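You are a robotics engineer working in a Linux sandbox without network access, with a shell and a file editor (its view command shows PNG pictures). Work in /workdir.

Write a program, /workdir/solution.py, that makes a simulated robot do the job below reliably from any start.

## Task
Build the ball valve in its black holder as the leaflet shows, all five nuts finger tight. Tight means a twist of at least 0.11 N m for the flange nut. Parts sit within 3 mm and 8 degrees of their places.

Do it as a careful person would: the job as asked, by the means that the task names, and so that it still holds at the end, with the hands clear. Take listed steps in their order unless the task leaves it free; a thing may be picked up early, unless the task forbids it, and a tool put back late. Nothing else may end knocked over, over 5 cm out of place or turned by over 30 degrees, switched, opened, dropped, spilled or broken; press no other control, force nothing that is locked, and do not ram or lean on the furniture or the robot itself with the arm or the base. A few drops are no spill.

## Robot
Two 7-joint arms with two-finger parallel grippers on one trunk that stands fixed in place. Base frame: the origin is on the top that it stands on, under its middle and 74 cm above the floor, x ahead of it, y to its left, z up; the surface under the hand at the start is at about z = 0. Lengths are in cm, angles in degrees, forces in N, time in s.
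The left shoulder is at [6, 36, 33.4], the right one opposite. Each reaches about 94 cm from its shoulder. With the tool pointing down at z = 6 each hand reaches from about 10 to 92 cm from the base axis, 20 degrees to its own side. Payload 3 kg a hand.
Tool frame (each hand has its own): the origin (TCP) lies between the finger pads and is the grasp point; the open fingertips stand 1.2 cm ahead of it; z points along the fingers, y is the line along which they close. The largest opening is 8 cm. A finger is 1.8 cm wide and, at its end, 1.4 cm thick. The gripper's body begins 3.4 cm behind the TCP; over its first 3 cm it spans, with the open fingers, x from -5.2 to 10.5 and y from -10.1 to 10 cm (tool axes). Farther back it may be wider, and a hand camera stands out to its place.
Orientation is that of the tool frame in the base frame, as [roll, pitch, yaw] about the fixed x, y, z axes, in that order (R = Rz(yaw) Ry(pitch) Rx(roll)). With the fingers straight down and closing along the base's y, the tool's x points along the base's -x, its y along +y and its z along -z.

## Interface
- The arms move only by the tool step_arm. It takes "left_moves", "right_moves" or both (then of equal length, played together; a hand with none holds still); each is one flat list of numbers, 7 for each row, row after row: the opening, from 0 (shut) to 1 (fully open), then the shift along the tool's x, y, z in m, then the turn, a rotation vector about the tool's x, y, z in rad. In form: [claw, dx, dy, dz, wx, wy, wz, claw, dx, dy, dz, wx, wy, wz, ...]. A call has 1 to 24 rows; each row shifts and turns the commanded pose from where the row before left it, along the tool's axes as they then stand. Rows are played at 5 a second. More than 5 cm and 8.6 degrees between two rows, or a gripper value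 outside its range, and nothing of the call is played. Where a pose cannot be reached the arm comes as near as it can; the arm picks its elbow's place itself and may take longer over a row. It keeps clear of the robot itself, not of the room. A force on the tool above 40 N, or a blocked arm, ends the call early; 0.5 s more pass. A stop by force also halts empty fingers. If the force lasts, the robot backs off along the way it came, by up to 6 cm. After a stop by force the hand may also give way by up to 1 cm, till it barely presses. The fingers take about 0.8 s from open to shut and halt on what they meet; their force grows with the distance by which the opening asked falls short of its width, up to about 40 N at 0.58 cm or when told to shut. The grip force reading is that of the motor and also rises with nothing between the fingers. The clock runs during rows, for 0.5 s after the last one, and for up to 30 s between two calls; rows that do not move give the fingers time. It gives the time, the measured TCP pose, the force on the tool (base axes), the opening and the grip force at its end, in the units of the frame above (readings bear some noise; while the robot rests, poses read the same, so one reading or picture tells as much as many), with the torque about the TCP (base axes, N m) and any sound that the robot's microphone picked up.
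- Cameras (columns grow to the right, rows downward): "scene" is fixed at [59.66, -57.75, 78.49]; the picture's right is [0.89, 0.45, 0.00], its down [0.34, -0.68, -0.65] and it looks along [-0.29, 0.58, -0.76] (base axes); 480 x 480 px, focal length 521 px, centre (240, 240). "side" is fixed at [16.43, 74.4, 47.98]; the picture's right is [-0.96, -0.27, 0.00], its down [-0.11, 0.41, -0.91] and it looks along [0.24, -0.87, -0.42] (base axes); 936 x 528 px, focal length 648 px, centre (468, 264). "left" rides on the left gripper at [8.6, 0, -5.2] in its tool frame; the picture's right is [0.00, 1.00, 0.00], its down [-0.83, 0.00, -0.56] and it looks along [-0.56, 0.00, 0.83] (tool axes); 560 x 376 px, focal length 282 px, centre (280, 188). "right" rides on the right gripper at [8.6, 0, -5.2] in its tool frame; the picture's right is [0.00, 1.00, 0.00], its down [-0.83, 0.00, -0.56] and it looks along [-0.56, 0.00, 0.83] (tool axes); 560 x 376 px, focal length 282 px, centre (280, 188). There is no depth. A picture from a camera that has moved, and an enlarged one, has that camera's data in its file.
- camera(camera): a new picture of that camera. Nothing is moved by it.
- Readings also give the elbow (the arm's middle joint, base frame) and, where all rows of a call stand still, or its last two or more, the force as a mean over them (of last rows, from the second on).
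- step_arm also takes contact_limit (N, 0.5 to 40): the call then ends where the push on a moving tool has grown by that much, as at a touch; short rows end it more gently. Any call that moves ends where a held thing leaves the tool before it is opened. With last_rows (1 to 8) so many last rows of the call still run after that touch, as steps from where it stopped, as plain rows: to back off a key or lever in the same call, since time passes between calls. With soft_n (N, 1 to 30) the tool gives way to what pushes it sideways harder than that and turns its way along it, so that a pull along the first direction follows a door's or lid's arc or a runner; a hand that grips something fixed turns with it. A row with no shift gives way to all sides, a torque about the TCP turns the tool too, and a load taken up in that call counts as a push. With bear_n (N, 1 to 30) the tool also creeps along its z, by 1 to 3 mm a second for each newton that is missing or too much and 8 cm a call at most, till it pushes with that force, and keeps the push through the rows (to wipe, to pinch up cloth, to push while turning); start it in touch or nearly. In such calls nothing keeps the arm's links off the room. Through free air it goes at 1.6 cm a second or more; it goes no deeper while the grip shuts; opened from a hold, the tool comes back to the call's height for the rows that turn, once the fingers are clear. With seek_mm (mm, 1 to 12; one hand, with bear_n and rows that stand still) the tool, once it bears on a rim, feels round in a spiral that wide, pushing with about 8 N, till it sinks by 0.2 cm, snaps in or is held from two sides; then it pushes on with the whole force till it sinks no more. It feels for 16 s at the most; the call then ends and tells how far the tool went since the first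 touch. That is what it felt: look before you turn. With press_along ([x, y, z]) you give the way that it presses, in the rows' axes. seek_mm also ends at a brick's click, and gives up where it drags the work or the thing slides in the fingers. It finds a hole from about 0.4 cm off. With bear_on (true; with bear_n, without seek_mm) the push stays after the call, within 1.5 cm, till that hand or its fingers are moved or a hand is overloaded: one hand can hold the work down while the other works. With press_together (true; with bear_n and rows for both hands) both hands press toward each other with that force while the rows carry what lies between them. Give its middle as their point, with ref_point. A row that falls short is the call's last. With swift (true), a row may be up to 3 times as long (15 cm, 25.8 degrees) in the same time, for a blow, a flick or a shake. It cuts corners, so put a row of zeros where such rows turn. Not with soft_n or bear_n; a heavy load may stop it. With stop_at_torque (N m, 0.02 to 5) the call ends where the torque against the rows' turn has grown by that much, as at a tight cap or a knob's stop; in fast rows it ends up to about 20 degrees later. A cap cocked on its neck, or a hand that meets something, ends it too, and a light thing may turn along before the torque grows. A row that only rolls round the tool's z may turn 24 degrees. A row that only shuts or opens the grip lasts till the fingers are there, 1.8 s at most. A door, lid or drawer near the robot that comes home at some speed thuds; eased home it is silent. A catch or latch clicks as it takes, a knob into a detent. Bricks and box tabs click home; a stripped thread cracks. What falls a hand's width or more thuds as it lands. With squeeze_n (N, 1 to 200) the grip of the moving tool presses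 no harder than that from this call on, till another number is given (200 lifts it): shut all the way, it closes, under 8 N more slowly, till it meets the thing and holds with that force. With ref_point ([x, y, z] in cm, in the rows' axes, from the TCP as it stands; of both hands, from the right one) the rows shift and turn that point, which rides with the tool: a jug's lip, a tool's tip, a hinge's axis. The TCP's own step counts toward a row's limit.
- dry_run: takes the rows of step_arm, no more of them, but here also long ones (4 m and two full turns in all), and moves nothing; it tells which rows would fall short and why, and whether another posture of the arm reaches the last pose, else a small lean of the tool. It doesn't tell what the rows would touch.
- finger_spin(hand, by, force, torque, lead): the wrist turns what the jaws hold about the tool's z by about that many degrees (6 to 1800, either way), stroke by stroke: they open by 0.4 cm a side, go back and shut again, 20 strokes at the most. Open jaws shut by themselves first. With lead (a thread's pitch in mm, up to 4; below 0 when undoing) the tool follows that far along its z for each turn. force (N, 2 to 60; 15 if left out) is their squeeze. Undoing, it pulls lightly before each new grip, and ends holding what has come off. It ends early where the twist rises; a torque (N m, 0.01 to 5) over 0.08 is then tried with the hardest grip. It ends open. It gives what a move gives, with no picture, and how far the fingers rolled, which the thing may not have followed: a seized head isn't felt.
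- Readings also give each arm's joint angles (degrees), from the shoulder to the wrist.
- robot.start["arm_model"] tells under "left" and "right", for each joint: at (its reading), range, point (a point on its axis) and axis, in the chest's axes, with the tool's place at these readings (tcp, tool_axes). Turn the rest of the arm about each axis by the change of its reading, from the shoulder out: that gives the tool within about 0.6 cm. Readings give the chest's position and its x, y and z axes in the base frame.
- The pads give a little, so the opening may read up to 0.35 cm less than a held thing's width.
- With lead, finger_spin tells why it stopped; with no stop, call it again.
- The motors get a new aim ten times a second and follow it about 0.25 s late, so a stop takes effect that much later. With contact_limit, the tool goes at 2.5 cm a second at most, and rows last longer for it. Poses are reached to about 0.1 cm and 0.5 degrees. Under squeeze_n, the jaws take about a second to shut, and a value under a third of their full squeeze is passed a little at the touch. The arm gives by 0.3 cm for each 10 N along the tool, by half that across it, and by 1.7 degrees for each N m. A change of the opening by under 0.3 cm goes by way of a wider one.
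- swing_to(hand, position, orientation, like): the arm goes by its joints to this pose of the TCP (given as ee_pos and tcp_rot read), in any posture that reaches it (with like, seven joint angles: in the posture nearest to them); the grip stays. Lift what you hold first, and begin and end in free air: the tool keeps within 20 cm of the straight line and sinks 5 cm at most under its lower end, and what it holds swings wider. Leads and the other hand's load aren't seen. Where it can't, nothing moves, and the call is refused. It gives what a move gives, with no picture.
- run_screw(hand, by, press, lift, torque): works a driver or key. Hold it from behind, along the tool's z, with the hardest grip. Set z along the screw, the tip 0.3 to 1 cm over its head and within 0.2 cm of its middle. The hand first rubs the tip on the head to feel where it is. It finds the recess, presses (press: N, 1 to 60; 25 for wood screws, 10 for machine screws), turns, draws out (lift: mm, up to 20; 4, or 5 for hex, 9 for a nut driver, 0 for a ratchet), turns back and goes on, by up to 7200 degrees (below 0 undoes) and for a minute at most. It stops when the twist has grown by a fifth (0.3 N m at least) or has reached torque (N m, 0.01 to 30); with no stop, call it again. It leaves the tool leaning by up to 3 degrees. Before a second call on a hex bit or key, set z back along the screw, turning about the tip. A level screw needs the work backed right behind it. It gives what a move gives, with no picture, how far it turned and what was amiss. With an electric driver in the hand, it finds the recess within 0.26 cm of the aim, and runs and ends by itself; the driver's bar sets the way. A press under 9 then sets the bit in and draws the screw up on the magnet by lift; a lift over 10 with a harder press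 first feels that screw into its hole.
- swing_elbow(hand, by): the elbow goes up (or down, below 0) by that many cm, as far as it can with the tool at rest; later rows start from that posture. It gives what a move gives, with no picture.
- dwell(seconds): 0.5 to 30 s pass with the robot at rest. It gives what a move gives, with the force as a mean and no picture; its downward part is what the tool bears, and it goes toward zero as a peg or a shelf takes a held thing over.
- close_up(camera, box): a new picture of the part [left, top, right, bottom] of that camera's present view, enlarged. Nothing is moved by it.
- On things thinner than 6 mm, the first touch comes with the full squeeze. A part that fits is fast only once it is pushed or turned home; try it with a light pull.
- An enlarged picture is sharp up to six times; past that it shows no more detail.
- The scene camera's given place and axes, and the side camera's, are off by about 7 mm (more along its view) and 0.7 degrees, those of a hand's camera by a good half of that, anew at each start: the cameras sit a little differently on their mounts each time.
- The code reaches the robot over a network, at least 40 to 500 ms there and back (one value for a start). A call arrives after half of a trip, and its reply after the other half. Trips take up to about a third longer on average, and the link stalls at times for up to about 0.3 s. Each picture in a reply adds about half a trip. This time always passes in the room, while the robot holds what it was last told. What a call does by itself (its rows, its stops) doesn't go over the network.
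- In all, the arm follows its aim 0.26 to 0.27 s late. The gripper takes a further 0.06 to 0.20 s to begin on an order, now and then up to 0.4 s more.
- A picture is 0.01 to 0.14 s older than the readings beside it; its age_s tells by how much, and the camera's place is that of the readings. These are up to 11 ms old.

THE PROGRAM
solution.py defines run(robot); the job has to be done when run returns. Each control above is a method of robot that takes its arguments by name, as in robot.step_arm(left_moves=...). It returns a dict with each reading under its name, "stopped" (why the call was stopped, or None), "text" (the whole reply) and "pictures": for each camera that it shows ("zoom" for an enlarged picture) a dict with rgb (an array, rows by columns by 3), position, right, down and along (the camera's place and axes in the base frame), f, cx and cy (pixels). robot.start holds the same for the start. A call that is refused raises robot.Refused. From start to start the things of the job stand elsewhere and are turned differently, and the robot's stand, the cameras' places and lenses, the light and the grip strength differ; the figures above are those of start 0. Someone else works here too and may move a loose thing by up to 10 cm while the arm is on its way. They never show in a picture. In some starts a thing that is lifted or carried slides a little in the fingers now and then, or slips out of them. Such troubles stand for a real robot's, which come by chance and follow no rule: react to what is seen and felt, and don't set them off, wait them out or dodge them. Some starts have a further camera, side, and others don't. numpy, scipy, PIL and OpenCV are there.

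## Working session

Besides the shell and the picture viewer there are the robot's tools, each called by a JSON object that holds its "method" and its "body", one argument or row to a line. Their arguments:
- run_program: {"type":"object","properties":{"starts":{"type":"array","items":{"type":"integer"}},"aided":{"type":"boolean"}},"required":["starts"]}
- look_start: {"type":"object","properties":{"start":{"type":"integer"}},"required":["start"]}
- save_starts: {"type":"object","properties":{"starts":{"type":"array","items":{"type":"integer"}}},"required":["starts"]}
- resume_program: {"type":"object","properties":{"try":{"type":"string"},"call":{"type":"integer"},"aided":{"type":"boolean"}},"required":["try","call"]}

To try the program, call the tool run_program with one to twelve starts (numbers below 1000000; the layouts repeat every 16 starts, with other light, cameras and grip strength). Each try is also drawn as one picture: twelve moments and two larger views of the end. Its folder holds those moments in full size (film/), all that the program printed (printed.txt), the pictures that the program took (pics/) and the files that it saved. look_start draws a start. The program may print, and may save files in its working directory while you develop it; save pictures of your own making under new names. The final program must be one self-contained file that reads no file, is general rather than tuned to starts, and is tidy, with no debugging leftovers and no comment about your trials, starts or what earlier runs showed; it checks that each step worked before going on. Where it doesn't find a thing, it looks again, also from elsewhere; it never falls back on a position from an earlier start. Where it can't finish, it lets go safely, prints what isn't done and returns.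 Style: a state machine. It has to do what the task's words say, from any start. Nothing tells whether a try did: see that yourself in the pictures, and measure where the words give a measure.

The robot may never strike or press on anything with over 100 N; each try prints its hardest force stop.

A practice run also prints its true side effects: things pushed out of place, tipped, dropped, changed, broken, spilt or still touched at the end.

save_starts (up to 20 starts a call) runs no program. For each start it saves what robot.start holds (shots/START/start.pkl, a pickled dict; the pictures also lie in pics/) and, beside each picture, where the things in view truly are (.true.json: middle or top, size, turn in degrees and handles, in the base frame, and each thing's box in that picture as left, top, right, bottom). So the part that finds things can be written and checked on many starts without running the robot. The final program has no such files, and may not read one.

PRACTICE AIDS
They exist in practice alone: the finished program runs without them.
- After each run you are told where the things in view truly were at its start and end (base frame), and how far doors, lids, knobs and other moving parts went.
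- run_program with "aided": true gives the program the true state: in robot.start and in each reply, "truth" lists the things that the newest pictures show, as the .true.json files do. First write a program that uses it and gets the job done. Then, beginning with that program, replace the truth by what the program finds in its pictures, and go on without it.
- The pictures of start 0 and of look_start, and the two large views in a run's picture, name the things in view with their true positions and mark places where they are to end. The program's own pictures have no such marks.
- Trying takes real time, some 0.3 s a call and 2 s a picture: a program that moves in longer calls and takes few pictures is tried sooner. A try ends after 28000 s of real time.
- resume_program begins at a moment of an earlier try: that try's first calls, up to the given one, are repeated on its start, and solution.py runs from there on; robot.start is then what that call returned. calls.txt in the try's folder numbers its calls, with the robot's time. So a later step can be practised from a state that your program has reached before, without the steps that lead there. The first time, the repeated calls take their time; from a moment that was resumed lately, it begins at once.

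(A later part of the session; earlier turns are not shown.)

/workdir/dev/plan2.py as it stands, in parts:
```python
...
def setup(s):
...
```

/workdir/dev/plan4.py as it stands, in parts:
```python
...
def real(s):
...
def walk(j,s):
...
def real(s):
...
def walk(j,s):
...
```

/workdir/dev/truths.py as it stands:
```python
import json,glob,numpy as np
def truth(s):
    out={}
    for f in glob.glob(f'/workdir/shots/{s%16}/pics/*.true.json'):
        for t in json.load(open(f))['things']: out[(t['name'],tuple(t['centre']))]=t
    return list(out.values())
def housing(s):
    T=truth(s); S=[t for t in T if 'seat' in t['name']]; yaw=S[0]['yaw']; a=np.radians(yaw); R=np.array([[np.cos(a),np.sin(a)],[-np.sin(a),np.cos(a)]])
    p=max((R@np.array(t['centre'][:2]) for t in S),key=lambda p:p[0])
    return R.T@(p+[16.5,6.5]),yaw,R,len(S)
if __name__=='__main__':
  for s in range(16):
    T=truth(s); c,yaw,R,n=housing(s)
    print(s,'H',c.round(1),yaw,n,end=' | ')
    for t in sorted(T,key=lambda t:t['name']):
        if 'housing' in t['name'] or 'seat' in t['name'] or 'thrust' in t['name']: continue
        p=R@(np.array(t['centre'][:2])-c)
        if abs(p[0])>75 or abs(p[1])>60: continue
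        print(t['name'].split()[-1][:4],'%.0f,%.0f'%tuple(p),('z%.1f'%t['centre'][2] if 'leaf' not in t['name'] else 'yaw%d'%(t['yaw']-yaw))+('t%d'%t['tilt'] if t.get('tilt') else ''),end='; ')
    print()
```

```bash
cd /workdir; wc -l src/*.py dev/*.py | tail -80
```

```text
    94 src/a_head.py
   208 src/b_shapes.py
   146 src/c_parts.py
   232 src/d_vision.py
   258 src/e_finding.py
    64 src/f_kinematics.py
    55 src/g_terrain.py
   207 src/h_arm.py
   284 src/i_bench.py
   254 src/j_grips.py
    93 src/k_nuts.py
   494 src/l_job.py
  2155 dev/_all.py
    56 dev/cal1.py
    21 dev/common0.py
    25 dev/det1.py
    15 dev/det2.py
    14 dev/det3.py
    14 dev/det4.py
    32 dev/dims.py
    35 dev/e1.py
    33 dev/e2.py
    10 dev/e3.py
    82 dev/e4.py
    16 dev/e5.py
    66 dev/exp.py
    36 dev/exp2.py
    23 dev/exset.py
    29 dev/hooks.py
    37 dev/kit1.py
    35 dev/kit2.py
    14 dev/kit3.py
    29 dev/lib0.py
    24 dev/loc1.py
     8 dev/mont.py
    14 dev/off.py
     6 dev/plan1.py
    39 dev/plan2.py
    19 dev/plan3.py
    74 dev/plan4.py
    20 dev/plan5.py
     6 dev/show.py
     3 dev/sub.py
     3 dev/t1.py
    14 dev/t2.py
     9 dev/t3.py
     9 dev/t4.py
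     7 dev/t_ck.py
    17 dev/tile.py
    20 dev/truths.py
    46 dev/vis.py
  5504 total
```

```bash
cd /workdir; cat dev/plan4.py
```

```text
exec(open('/workdir/dev/plan2.py').read().split("if __name__")[0])
C=pickle.load(open('dev/cal012.pkl','rb'))
KK={'seat':SEAT,'ball':BALL,'thrust':THRUST_WASHER,'gasket':GASKET,'bonnet':BONNET,'nut':NUT,'ring':PACKING_RING,'bush':BUSH,'lever':LEVER,'steel':STEEL_WASHER}
def real(s):
    j=setup(s); b=j.bench; M,H=C[s]; tr=pickle.load(open(f'runs/012_start{s}/truth.pkl','rb'))
    for k,t in enumerate(tr):
        F=sorted(glob.glob(f'runs/012_start{s}/part_*_{k}_?.pkl'))
        if len(F)<2 or not t['tilt']: continue
        V=[load(f) for f in F]
        for v in V: v.pose=v.reported@M[v.raw['hand']]; v.blockers=[(RACKS,H)]
        K=KK[F[0].split('_')[-3]]; sp=min([x for x in b.spots if x.kind is K],key=lambda x:np.linalg.norm(x.point-t['centre']))
        p=sp.point if not(K is BALL and t['tilt']>50) else np.array(t['centre'])+[-3.4,0,0]
        sp.guesses={K:locate(K,V,p,1.,b.ground)}; sp.point=sp.pose[:3,3]
    return j
def walk(j,s):
    b=j.bench; out=[]; t0=time.time(); b.calibrated=True
    while j.todo:
        K=j.kind; sp=[x for x in b.spots if x.kind is K]
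        if K is LEVER: O=squaring_options(b,j.ball); out.append('square %d %s'%(len(O),O and '%.1f lift %.2f'%(O[0].cost,O[0].lift)))
        if sp:
            j.spot=sp=sp[0]; chain=[]
            for it in range(4):
                t1=time.time(); P=[]
                for n,(P,onward) in enumerate(j.ways_to_pick()):
                    if P: break
                if not P: chain.append('NONE %s'%apply(inverse(b.holder),sp.point).round()); break
                p=P[0]
                if n or it or tilt_of(sp.pose)>2 or p.cost>2.5: chain.append('t%d w%d %d/%.1f%s l%d bite%.1f %.0fs'%(tilt_of(sp.pose),n,len(P),p.cost,p.arm.name[0],angle_between(p.tool[:3,2],-Z),p.grip.bite(p.held),time.time()-t1))
                if onward==j.carry: break
                T=b.terrain(sp); O=reachable(p.arm,cheapest(place_options(p.grip,p.held,b.resting_places(K,p.arm,T),T),150),6)
                if not O: chain.append('NOPLACE'); break
                Q=O[0].part; chain.append('>t%d drop%.1f at%s'%(tilt_of(Q),O[0].lift,apply(inverse(b.holder),Q[:3,3])[:2].round()))
                if 5<tilt_of(Q)<40: Q=align(Q[:3,2],Z)@frame(rotation=Q[:3,:3]); Q=shift(*O[0].part[:2,3],K.lowest(O[0].part)-K.lowest(Q))@Q
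                sp.guesses={K:(Q,1.)}; sp.point=Q[:3,3]
            if chain: out.append(K.name[:4]+' '+' '.join(chain))
            b.spots.remove(sp)
        j.placed=j.goal(0)
        if K is NUT and j.step.on_stem:
            O=steadying_options(b,b.holder@lever_place(0,3.5)); out.append('steady '+str([(o.arm.name[0],int(round(angle_between(o.tool[:3,2],-Z))*np.sign(o.tool[2,0])),int(o.arm.chain.margin(o.joints))) for o in O[:2]]))
        if K is NUT:
            O=spin_options(b,shift(z=.8)@j.placed,j.placed)
            if not O or O[0].cost>1.5: out.append('spin %d %s'%(len(O),O and round(O[0].cost,1)))
        j.tick_off()
    print(s,'%.0fs'%(time.time()-t0),' | '.join(out))
if __name__")[0])
C=pickle.load(open('dev/cal012.pkl','rb'))
KK={'seat':SEAT,'ball':BALL,'thrust':THRUST_WASHER,'gasket':GASKET,'bonnet':BONNET,'nut':NUT,'ring':PACKING_RING,'bush':BUSH,'lever':LEVER,'steel':STEEL_WASHER}
def real(s):
    j=setup(s); b=j.bench; M,H=C[s]; tr=pickle.load(open(f'runs/012_start{s}/truth.pkl','rb'))
    for k,t in enumerate(tr):
        F=sorted(glob.glob(f'runs/012_start{s}/part_*_{k}_?.pkl'))
        if len(F)<2 or not t['tilt']: continue
        V=[load(f) for f in F]
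        for v in V: v.pose=v.reported@M[v.raw['hand']]; v.blockers=[(RACKS,H)]
        K=KK[F[0].split('_')[-3]]; sp=min([x for x in b.spots if x.kind is K],key=lambda x:np.linalg.norm(x.point-t['centre']))
        p=sp.point if not(K is BALL and t['tilt']>50) else np.array(t['centre'])+[-3.4,0,0]
        sp.guesses={K:locate(K,V,p,1.,b.ground)}; sp.point=sp.pose[:3,3]
    return j
def walk(j,s):
    b=j.bench; out=[]; t0=time.time()
    while j.todo:
        K=j.kind; sp=[x for x in b.spots if x.kind is K]
        if sp:
            sp=sp[0]; T=b.terrain(sp); PS=sp.pose@np.array(K.twins); P=plan(b,[g for g in grips_of(K) if g.exact],PS,j.goals(),j.step.release,T); tag=''
            if not P: P=plan(b,grips_of(K),PS,b.resting_poses(K,b.arms_for(sp.point)[0],T),.7,T); tag='PUTDOWN'
            if tag or tilt_of(sp.pose)>2 or P[0].cost>2.5: out.append('%s t%d %s:%s'%(K.name[:4],tilt_of(sp.pose),tag,'%d/%.1f%s l%d rel%d lift%.2f bite%.2f'%(len(P),P[0].cost,P[0].arm.name[0],angle_between(P[0].tool[:3,2],-Z),angle_between(P[0].grip.tool[:3,2],-Z),P[0].lift,P[0].grip.bite(inverse(shift(z=P[0].lift)@P[0].tool)@P[0].part)) if P else 'NONE %s'%(sp.point.round())))
            b.spots.remove(sp)
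        j.placed=j.goal(0)
        if K is NUT and j.step.on_stem:
            O=steadying_options(b,b.built[LEVER.shape][0],b.terrain(LEVER.shape)); out.append('steady '+str([(o.arm.name[0],int(round(angle_between(o.tool[:3,2],-Z))*np.sign(o.tool[2,0])),int(o.arm.chain.margin(o.joints))) for o in O[:4]]))
        j.tick_off()
    print(s,'%.0fs'%(time.time()-t0),' | '.join(out))
if __name__=='__main__':
    for s in [int(a) for a in sys.argv[1:]]: walk(real(s) if s in C else setup(s),s)
```

```bash
cd /workdir; python3 - <<'E'
s=open('dev/plan4.py').read()
i=s.index('if __name__")[0])\nC=', 200)
s=s[:i]+"if __name__=='__main__':\n    for s in [int(a) for a in sys.argv[1:]]: walk(real(s) if s in C else setup(s),s)\n"
open('dev/plan4.py','w').write(s)
E
cat dev/plan2.py | head -30; export OMP_NUM_THREADS=1; (timeout 1500 python3 dev/plan4.py 1 3 5 6 14 0 2 4 > /tmp/p4a.txt 2>&1 &) ; (timeout 1500 python3 dev/plan4.py 11 10 7 13 8 9 12 15 > /tmp/p4b.txt 2>&1 &) ; cat src/l_job.py
```

```text
exec(open('/workdir/dev/vis.py').read())
from truths import truth,housing
class R0:
    def __init__(s,n): s.start=pickle.load(open(f'/workdir/shots/{n}/start.pkl','rb'))
KN={k.name:k for k in KINDS}
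def setup(s):
    j=Job(R0(s)); b=j.bench; c,yaw,R,n=housing(s); b.holder=shift(*c)@turn(Z,yaw)
    T=truth(s)
    if s in RUNS: 
        B=pickle.load(open(f'/workdir/runs/{RUNS[s]}/bench.pkl','rb')); b.leaflet=B['leaflet']; b.holder=B['holder']; T=B['truth']
    else:
        L=[t for t in T if 'leaflet' in t['name']][0]; b.leaflet=shift(*L['centre'][:2])@turn(Z,L['yaw'])@shift(y=-9.65)
    b.chart(); b.active=b.arms[0]
    for t in T:
        n=NAME.get(t['name'],t['name'])
        if n not in KN or np.linalg.norm(t['centre'])>100: continue
        K=KN[n]; A=turn(Z,t['yaw'])
        if t['tilt']>30 and K is not LEVER: A=A@turn(Y,t['tilt'])@turn(Z,30*(K is NUT))
        P=shift(*t['centre'][:2])@A
        if K is LEVER: P=P@shift(x=-HUB-4.95)
        if K is BALL: P=P@shift(z=-3.4)
        P[2,3]+=(t['foot_top_z'][0] if t['tilt']<60 else b.ground.height(P[:3,3]))-K.lowest(P)
        if K in(GASKET,LEVER,BONNET) and t['tilt']: P[2,3]=t['centre'][2]+(-.8 if K is BONNET else 0)
        b.spots.append(Spot(P[:3,3],{K:(P,1.)}))
    return j
if __name__=='__main__':
  for s in [int(a) for a in sys.argv[1:]]:
    j=setup(s); b=j.bench; out=[]; t0=time.time()
    while j.todo:
        K=j.kind; sp=[x for x in b.spots if x.kind is K]
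# ---------------------------------------------------------------- the job


@dataclass(eq=False)
class Step:
    """One part of the leaflet.  The heights are counted from its place, which is in the holder's frame."""
    kind: Kind
    place: np.ndarray
    entry: float  # where it first meets what guides it
    release: float  # from where it finds home by itself
    on_stem: bool = False


def lever_place(yaw=0.0, sag=0.0):
    """The lever on the stem.  Till its nut is tight, its end hangs down by some degrees."""
    return turn(Z, yaw) @ shift(z=11.05 + 0.02 * sag) @ turn(Y, sag) @ shift(x=-HUB)


STUD_NUTS = [Step(NUT, shift(*stud, 7.98), 1.35, 0.95) for stud in STUDS]
STEPS = [
    Step(SEAT, shift(-1.9, 0, 4), 4.15, 1.9),
    Step(SEAT, shift(1.9, 0, 4), 4.15, 1.9),
    Step(BALL, shift(z=4), 5.0, 0.3),
    Step(THRUST_WASHER, shift(z=6.0), 7.35, 4.3, True),
    Step(GASKET, shift(z=6.4), 2.45, 1.5),
    Step(BONNET, shift(z=7.3), 6.65, 1.5, True),
    *STUD_NUTS,
    Step(PACKING_RING, shift(z=8.87), 4.7, 1.5, True),
    Step(BUSH, shift(z=9.9), 3.95, 0.6, True),
    Step(LEVER, lever_place(), 2.65, 0.35, True),
    Step(STEEL_WASHER, shift(z=11.7), 1.6, 1.1, True),
    Step(NUT, shift(z=12.4), 1.4, 1.0, True),
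]
STEM_TOP = 13.15
SAGS = (0, 3.5, 7)
LEVER_YAW = 2.5  # the last nut drags the stem clockwise through the play in the lever's hole; this evens that out
SETBACKS = 12  # how often one step may go wrong


class Job:
    """The state machine.  Each state does one thing, checks it and returns the next state."""

    def __init__(self, robot):
        self.todo = list(STEPS)
        self.bench = Bench(robot, [step.kind for step in STEPS])
        self.setbacks = 0
        self.spot = None  # where the present part lies
        self.passed = []  # spots whose parts could not be taken
        self.tried = []  # ways of taking it that failed
        self.arm = self.grip = None
        self.held = None  # the part's pose in the tool's frame
        self.placing = self.twin = None  # how the hand will put it in
        self.placed = None  # where it was seen after that
        self.doubtful = []  # the stud nuts that may have eased since they were tightened
        self.rounds = 0  # how many of them have been tried again
        self.squared = False  # whether the stem is known to stand along the pipe

    @property
    def step(self):
        return self.todo[0]

    @property
    def kind(self):
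        return self.step.kind

    def run(self):
        state = self.orient
        while state:
            state = self.advance(state)

    def advance(self, state):
        try:
            state = state()
        except Exception as trouble:
            print(f"{self.kind.name if self.todo else 'at the end'}: {trouble}")
            self.setbacks += 1
            state = self.recover
        return self.give_up if state and self.setbacks > SETBACKS else state

    def next_state(self):
        if not self.bench.calibrated:
            return self.orient
        if self.held is not None:
            return self.put_down
        if self.placed is not None:
            return self.inspect
        if self.doubtful:
            return self.go_round
        if not self.todo:
            return self.finish
        return self.square_up if self.kind is LEVER and not self.squared else self.find

    # ------------------------------------------------------------ states

    def orient(self):
        self.bench.find_fixtures()
        return self.survey

    def survey(self):
        """Note where the parts lie.  The ball is tall, so its place has to be known exactly from the start."""
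        self.bench.note_racks()
        self.bench.survey()
        self.bench.find(BALL)
        return self.find

    def find(self):
        others = [spot for spot in self.bench.spots if spot.kind is self.kind and spot not in self.passed]
        self.spot = self.bench.find(self.kind, self.passed if others else [])
        return self.pick

    def pick(self):
        """Take the part in a grip that lets it be put in or, failing that, be laid somewhere better."""
        bench, kind = self.bench, self.kind
        for options, onward in self.ways_to_pick():
            options.sort(key=lambda option: sum(map(option.like, self.tried)))
            if reach := self.approach(options, self.goal(0)[:3, 3]):
                break
        else:
            self.passed.append(self.spot)
            raise Trouble("it cannot be reached")
        view = bench.close_view(self.arm, apply(reach.part, reach.grip.centre), min(2 * kind.reach + 2, 10))
        part = fit(kind.shape, reach.part, self.spot.views + [view], (0.1, 0.1, 0.05, 2, 2, 3), (0.2, 0.12, 0.07, 0.05))
        if merit(kind, part, [view]) < 0.6:
            raise Trouble("it has moved")
        self.tried.append(reach)
        self.close_on(reach, part)
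        bench.spots.remove(self.spot)
        self.haul(shift(z=2) @ self.arm.aim, step=0.5)
        self.haul(shift(z=HOVER - 2) @ self.arm.aim)
        self.measure_held()
        self.tried = []
        return onward

    def carry(self):
        """Bring the part to just above its place."""
        terrain = self.bench.terrain()
        options = place_options(self.grip, self.held, self.goals(), terrain)
        for option in diverse(reachable(self.arm, options, self.step.entry + 3), 4):
            self.placing, self.twin = option, inverse(self.goal(0)) @ option.part
            if self.bring(self.tool(self.step.entry + 1.3), self.tool(option.lift), option.joints, terrain):
                break
        else:
            raise Trouble("its place cannot be reached")
        if self.measure_held():
            self.setbacks += 1
            return self.carry
        return self.insert

    def insert(self):
        """Lower the part onto or into its place, and let go."""
        arm, step = self.arm, self.step
        nudges = [(0, 0), (0, 0)] + [radius * n for radius in (0.08, 0.16) for n in hexagon(1).normals]
        for attempt, nudge in enumerate(nudges):
            if step.on_stem:
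                self.measure_stem([self.bench.close_view(arm, apply(self.bench.holder, [0, 0, 11.5]), 5)])
            heights = [step.entry + 0.65, step.entry + 0.35, *np.linspace(step.entry + 0.1, self.placing.lift + 0.03, 5)]
            way = [shift(*nudge) @ self.tool(height) for height in heights]
            if not arm.move(way[0], step=0.25, contact_limit=4) and not arm.home_in(way[1], step=0.15, contact_limit=4):
                arm.home_in(*way[2:], step=0.15, contact_limit=4)
            self.check_grip()
            if attempt in ((0, 1, 2) if step.kind is NUT else (1,)) and not self.grip.thin and not self.is_in():
                arm.feel_in()
                self.check_grip()
            if self.is_in():
                self.placed = arm.pose @ self.held
                self.let_go(self.placing.opening)
                return self.check
            self.haul(at_height(arm.aim, self.tool(step.entry + 1.3)[2, 3]), step=0.5)
            if self.measure_held():
                self.setbacks += 1
                return self.carry
        self.squared = False
        raise Trouble("it does not go in")

    def check(self):
        """Draw back and see where the part has come to rest."""
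        point, views = apply(self.goal(0), self.kind.focus), []
        for rise in (6, 10):
            self.arm.move(shift(z=rise) @ self.arm.aim)
            views.append(self.bench.close_view(self.arm, point + 2.5 * Z * (point[2] < 10), 10))
        return self.inspect(views)

    def inspect(self, views=()):
        """Look at the part's place, from further sides while there is doubt."""
        bench, kind, views = self.bench, self.kind, list(views)
        point, worth, home = apply(self.goal(0), kind.focus), 0.0, False
        for arm in [self.arm] * 5 + [bench.other(self.arm)] * 2:
            if len(views) > 1:
                self.measure_stem(views)
                self.placed, worth = self.seek_placed(views)
                home = self.height(self.placed) < (self.step.release + 0.15 if kind is NUT else 0.22)
            if len(views) > 4 or len(views) > 2 and home and worth > 0.7 or home and worth > 0.8:
                break
            if view := bench.look(arm, point + 2.5 * Z * (point[2] < 10), 12, views):
                views.append(bench.blocked(view))
        if worth > 0.6 and home:
            return self.tick_off if kind is not NUT else self.steady if self.step.on_stem else self.screw
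        pose, self.placed, self.squared = self.placed, None, False
        if worth <= 0.6:
            bench.survey(point)
            raise Trouble("it is not in its place")
        self.spot = Spot(pose[:3, 3], {kind: (pose, worth)}, views)
        bench.spots.append(self.spot)
        self.setbacks += 1
        return self.pick

    def square_up(self):
        """Turn the ball along the pipe by the square of its stem, so that the lever will fit."""
        bench, yaw = self.bench, self.stem_yaw()
        if reach := self.approach(squaring_options(bench, self.ball)):
            self.arm.sink_to(reach.raised)
            self.arm.set_opening(0)
            gripped = abs(self.arm.opening - reach.grip.width) < 0.12
            if gripped:
                self.swivel(-yaw)
                bench.built[BALL.shape] = [bench.holder @ turn(Z, -yaw) @ inverse(bench.holder) @ self.ball]
            self.arm.set_opening(reach.opening)
            self.arm.move(shift(z=HOVER) @ self.arm.aim)
            if not gripped:
                raise Trouble("the square of the stem was missed")
        self.squared = True
        return self.find

    def steady(self):
        """Keep the lever along the pipe with one hand, so that the stem cannot turn with its nut."""
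        self.fork_lever(self.measure_lever())
        return self.screw

    def screw(self):
        self.placed = self.fasten(self.placed, self.goal(0)).nut
        if self.step is STUD_NUTS[-1]:
            self.doubtful = [0, 1, 2]
        return self.tick_off

    def go_round(self):
        """Tightening one stud nut eases the others, so go round till each bears its twist without giving."""
        nuts, index = self.bench.built[NUT.shape], self.doubtful[0]
        spanner = self.fasten(nuts[index], self.bench.holder @ STUD_NUTS[index].place)
        nuts[index] = spanner.nut
        self.rounds += 1
        self.doubtful.pop(0)
        if spanner.turned > 20 and self.rounds < 8:
            self.doubtful = [(index + k) % 4 for k in (1, 2, 3)]
        return self.next_state()

    def put_down(self):
        """Lay the part on an open stretch of the table, upright if the grip allows."""
        bench, arm = self.bench, self.arm
        terrain = bench.terrain()
        options = place_options(self.grip, self.held, bench.resting_places(self.kind, arm, terrain), terrain)
        for option in diverse(reachable(arm, cheapest(options, 150), 6), 4):
            low = shift(z=0.03) @ option.raised
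            if self.bring(shift(z=1.5) @ low, low, option.joints, terrain):
                self.haul(low, step=0.2, contact_limit=4)
                self.let_go(option.opening)
                bench.spots.append(Spot(option.part[:3, 3], {self.kind: (option.part, 1.5)}))
                self.setbacks += 1
                return self.next_state()
        raise Trouble("there is no place to lay it")

    def tick_off(self):
        self.bench.built.setdefault(self.kind.shape, []).append(self.placed)
        self.bench.wanted.remove(self.kind)
        self.bench.chart()
        self.todo.pop(0)
        self.setbacks, self.passed, self.placed = 0, [], None
        return self.next_state()

    def recover(self):
        self.free_lever()
        return self.next_state()

    def finish(self):
        """Let go of the lever, see that it lies along the pipe and take the hands away."""
        self.free_lever()
        yaw = self.measure_lever()
        if abs(yaw - LEVER_YAW) > 3:
            self.fork_lever(yaw)
            raise Trouble("the lever had to be set straight")
        self.withdraw()
        print("The valve is built.")

    def give_up(self):
        """Lay down what is held, take the hands away and say what is left."""
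        for action in (self.free_lever, self.put_down, self.lower_and_release, self.withdraw):
            if self.held is not None or action in (self.free_lever, self.withdraw):
                    action()
        left = ["the stud nuts' last tightening"] * bool(self.doubtful) + [step.kind.name for step in self.todo]
        print("Not done:", ", ".join(left or ["setting the lever along the pipe"]))

    # ------------------------------------------------------------ places

    @property
    def ball(self):
        return self.bench.built[BALL.shape][0]

    def stem_yaw(self):
        return wrap(yaw_of(self.ball) - yaw_of(self.bench.holder), 180)

    def goal(self, height):
        """The pose that the part should have at this height above its place."""
        holder, step = self.bench.holder, self.step
        pose = shift(z=height) @ holder @ step.place
        if not step.on_stem:
            return pose
        along = min(step.kind.lowest(pose), STEM_TOP) - self.ball[2, 3]
        lean = (apply(self.ball, along * Z) - holder[:3, 3]) * [1, 1, 0]
        return frame(lean * (np.clip((height - 2.5) / 2, 0, 1) if step.kind is BONNET else 1)) @ pose

    def goals(self):
        return Goals(self.goal(0) @ np.array(self.kind.twins), np.zeros(len(self.kind.twins)), self.step.release)

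    def tool(self, height):
        return self.goal(height) @ self.twin @ inverse(self.held)

    def height(self, part):
        return (apply(part, self.kind.focus) - apply(self.goal(0), self.kind.focus))[2]

    def is_in(self):
        return self.height(self.arm.pose @ self.held) < self.step.release + 0.15

    def ways_to_pick(self):
        """Lists of ways to pick the part, each with the state that follows; firm grips come first."""
        bench, kind = self.bench, self.kind
        terrain, poses = bench.terrain(self.spot), self.spot.pose @ np.array(kind.twins)
        exact = [grip for grip in grips_of(kind) if grip.exact]
        for least_bite in (0.6, 0.35):
            yield plan(bench, exact, poses, least_bite, self.goals(), terrain), self.carry
            rests = bench.resting_places(kind, bench.arms_for(self.spot.point)[0], terrain)
            yield plan(bench, grips_of(kind), poses, least_bite, rests, terrain), self.put_down

    # ------------------------------------------------------------ moves

    def approach(self, options, *points):
        """Go to hover over the first of the options that an arm really reaches."""
        for option in options:
            self.bench.use(option.arm, option.tool[:3, 3], *points)
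            self.arm, self.grip = option.arm, option.grip
            if self.arm.get_above(option.raised, option.joints):
                self.arm.claw = min(option.opening, WIDE_OPEN)
                if not self.arm.move(shift(z=HOVER) @ option.raised):
                    return option
        return None

    def close_on(self, reach, part):
        arm = self.arm
        tool = shift(z=reach.lift) @ part @ inverse(reach.part) @ reach.tool
        arm.sink_to(tool)
        if arm.pose[2, 3] > tool[2, 3] + 0.3:
            raise Trouble("the fingers met something")
        arm.set_opening(0)
        if abs(arm.opening - reach.grip.width + 0.1) > 0.3:
            arm.set_opening(reach.opening)
            raise Trouble("the grip missed")
        self.held = reach.grip.centred(inverse(arm.pose) @ part)

    def haul(self, *poses, **options):
        """Move with the part in hand."""
        stopped = self.arm.move(*poses, **options)
        self.check_grip()
        return stopped

    def check_grip(self):
        if self.arm.opening < 0.3:
            point = self.arm.pose[:3, 3]
            self.let_go(WIDE_OPEN)
            self.bench.survey(point)
            raise Trouble("it slipped out")

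    def bring(self, hover, low, joints, terrain):
        """Carry the part to the hovering pose, no higher than it has to go, if the low pose is in reach from there."""
        arm = self.arm
        self.bench.use(arm, hover[:3, 3])
        way = arm.chain.forward(np.linspace(arm.joints, arm.chain.solve(hover[None], joints[None])[0][0], 61))[0]
        way[0], way[-1] = arm.aim, hover
        load = apply(self.held, self.kind.shape.hull)
        gaps = np.minimum(terrain.hand_gaps(way, self.grip.width), terrain.gaps(way, load))[:, 2]
        needed = ndimage.maximum_filter1d(way[:, 2, 3] - gaps + 2, 9)
        needed[0], needed[-1] = max(needed[0], way[0, 2, 3]), max(needed[-1], hover[2, 3])
        heights = np.minimum(np.maximum.accumulate(needed), np.maximum.accumulate(needed[::-1])[::-1])
        path = [at_height(pose, z) for pose, z in zip(way[::4], heights[::4])]
        if heights.max() < 2 * CRUISE and arm.can_move(*path, low):
            return not self.haul(*path, hover)
        arrived = arm.get_above(low, joints)
        self.check_grip()
        return arrived and not self.haul(hover)

    def let_go(self, opening):
        self.arm.set_opening(opening)
        self.held = None

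    def lower_and_release(self):
        gap = self.bench.terrain().gaps(self.arm.aim[None], apply(self.held, self.kind.shape.hull))[0, 0]
        self.arm.move(shift(z=0.2 - gap) @ self.arm.aim, step=0.25, contact_limit=4)
        self.let_go(self.grip.width + 1)

    def withdraw(self):
        for arm in sorted(self.bench.arms, key=lambda arm: arm is not self.bench.active):
            if arm.parked is None:
                arm.park(arm.base + 50 * X)

    def swivel(self, degrees):
        """Turn the hand about the stem."""
        holder = self.bench.holder
        turns = [holder @ turn(Z, part) @ inverse(holder) for part in np.linspace(0, degrees, 2 + int(abs(degrees) / 4))]
        if self.arm.move(*[change @ self.arm.aim for change in turns[1:]], step=0.7, turn_step=4):
            raise Trouble("the stem does not turn")

    def fork_lever(self, yaw):
        """Set the fingers loosely round the lever's end, which must stay free to rise, and turn it along the pipe."""
        bench = self.bench
        reach = self.approach(steadying_options(bench, bench.holder @ lever_place(yaw, SAGS[1])))
        if reach is None:
            raise Trouble("the lever cannot be held")
        self.arm.steadying = True
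        if self.arm.sink_to(reach.tool):
            raise Trouble("the fingers met the lever")
        self.arm.set_opening(reach.grip.width + 0.25)
        self.swivel(LEVER_YAW - yaw)
        bench.built[LEVER.shape] = [bench.holder @ lever_place(LEVER_YAW, SAGS[1])]
        bench.chart()

    def free_lever(self):
        for arm in self.bench.arms:
            if arm.steadying:
                arm.set_opening(4)
                arm.steadying = False
                self.bench.chart()
                arm.move(shift(z=HOVER) @ arm.aim, step=1.5)

    def fasten(self, nut, home):
        reach = self.approach(spin_options(self.bench, nut, home))
        if reach is None:
            raise Trouble("the fingers cannot get at the nut")
        spanner = Spanner(self.bench, reach, nut)
        spanner.fasten()
        return spanner

    # ------------------------------------------------------------ measuring

    def measure_held(self):
        """See whether the part has slid or tipped between the fingers; follow it and say so if it has."""
        kind, tool = self.kind, self.arm.pose
        before = tool @ self.held
        view = self.bench.close_view(self.arm, apply(before, kind.focus) - 0.4 * Z, min(2 * kind.reach + 3, 12))
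        after = slid(kind, before, apply(before, self.grip.centre), tool[:3, 1], view)
        if after is before or apply(inverse(tool) @ after, kind.shape.hull)[:, 2].min() > FINGERTIP:
            return False
        self.held = inverse(tool) @ after
        return True

    def measure_stem(self, views):
        """Follow the ball, which is free to turn and to lean a little."""
        bench = self.bench
        if BALL.shape in bench.built:
            load = [] if self.held is None else [(self.kind.shape, self.arm.pose @ self.held)]
            upright = bench.holder @ shift(z=4) @ turn(Z, self.stem_yaw())
            spread = (0.03, 0.03, 0.02, 1.5, 1.5, 0 if self.squared else 3 if BONNET.shape in bench.built else 15)
            clear = [view.without(BALL.shape, load) for view in views]
            bench.built[BALL.shape] = [fit(BALL.shape, self.ball, clear, spread, (0.2, 0.12, 0.07, 0.05, 0.04), upright)]

    def measure_lever(self):
        """Look at the lever on the stem and return its turn from the pipe."""
        bench, views = self.bench, []
        middle = apply(bench.holder @ lever_place(), -2 * X)
        for arm in [bench.active] * 2 + [bench.other(bench.active)] * 2:
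            if view := bench.look(arm, middle, 17, views):
                views.append(bench.blocked(view).without(LEVER.shape))
            if len(views) > 1:
                poses = [bench.holder @ lever_place(yaw, sag) for yaw in np.arange(-45, 46, 1.5) for sag in SAGS]
                found = [pose for _, pose in search(LEVER.shape, poses, views, grid(0, 1), LEVER.grain)[:3]]
                lever, worth = best_fit(LEVER, found, views, (0.1, 0.15, 0.15, 1, 2, 1))
                if worth > 0.7:
                    bench.built[LEVER.shape] = [lever]
                    return yaw_of(inverse(bench.holder) @ lever)
        raise Trouble("the lever is not to be seen")

    def seek_placed(self, views):
        """The pose of the part that has been let go, at home unless it is plainly higher, and its merit."""
        kind, goal = self.kind, self.goal(0)
        poses = [goal @ turn(Z, yaw) for yaw in (range(0, 60, 10) if kind is NUT else [0])]
        if kind is LEVER:
            poses = [goal @ inverse(lever_place()) @ lever_place(yaw, sag) for yaw in range(-9, 10, 3) for sag in SAGS]
        offsets = grid(0.1, 0.1, np.arange(0, self.step.entry + 0.5, 0.1))
        low, high = ([pose for _, pose in search(kind.shape, poses, views, each, kind.grain)[:2]]
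                     for each in (grid(0, 1), offsets))
        home = best_fit(kind, low, views, (0.05, 0.05, 0.04, 1, 1, 3))
        elsewhere = best_fit(kind, high, views, (0.05, 0.05, 0.15, 3, 3, 6))
        return elsewhere if elsewhere[1] > home[1] + 0.08 else home


def run(robot):
    Job(robot).run()
```

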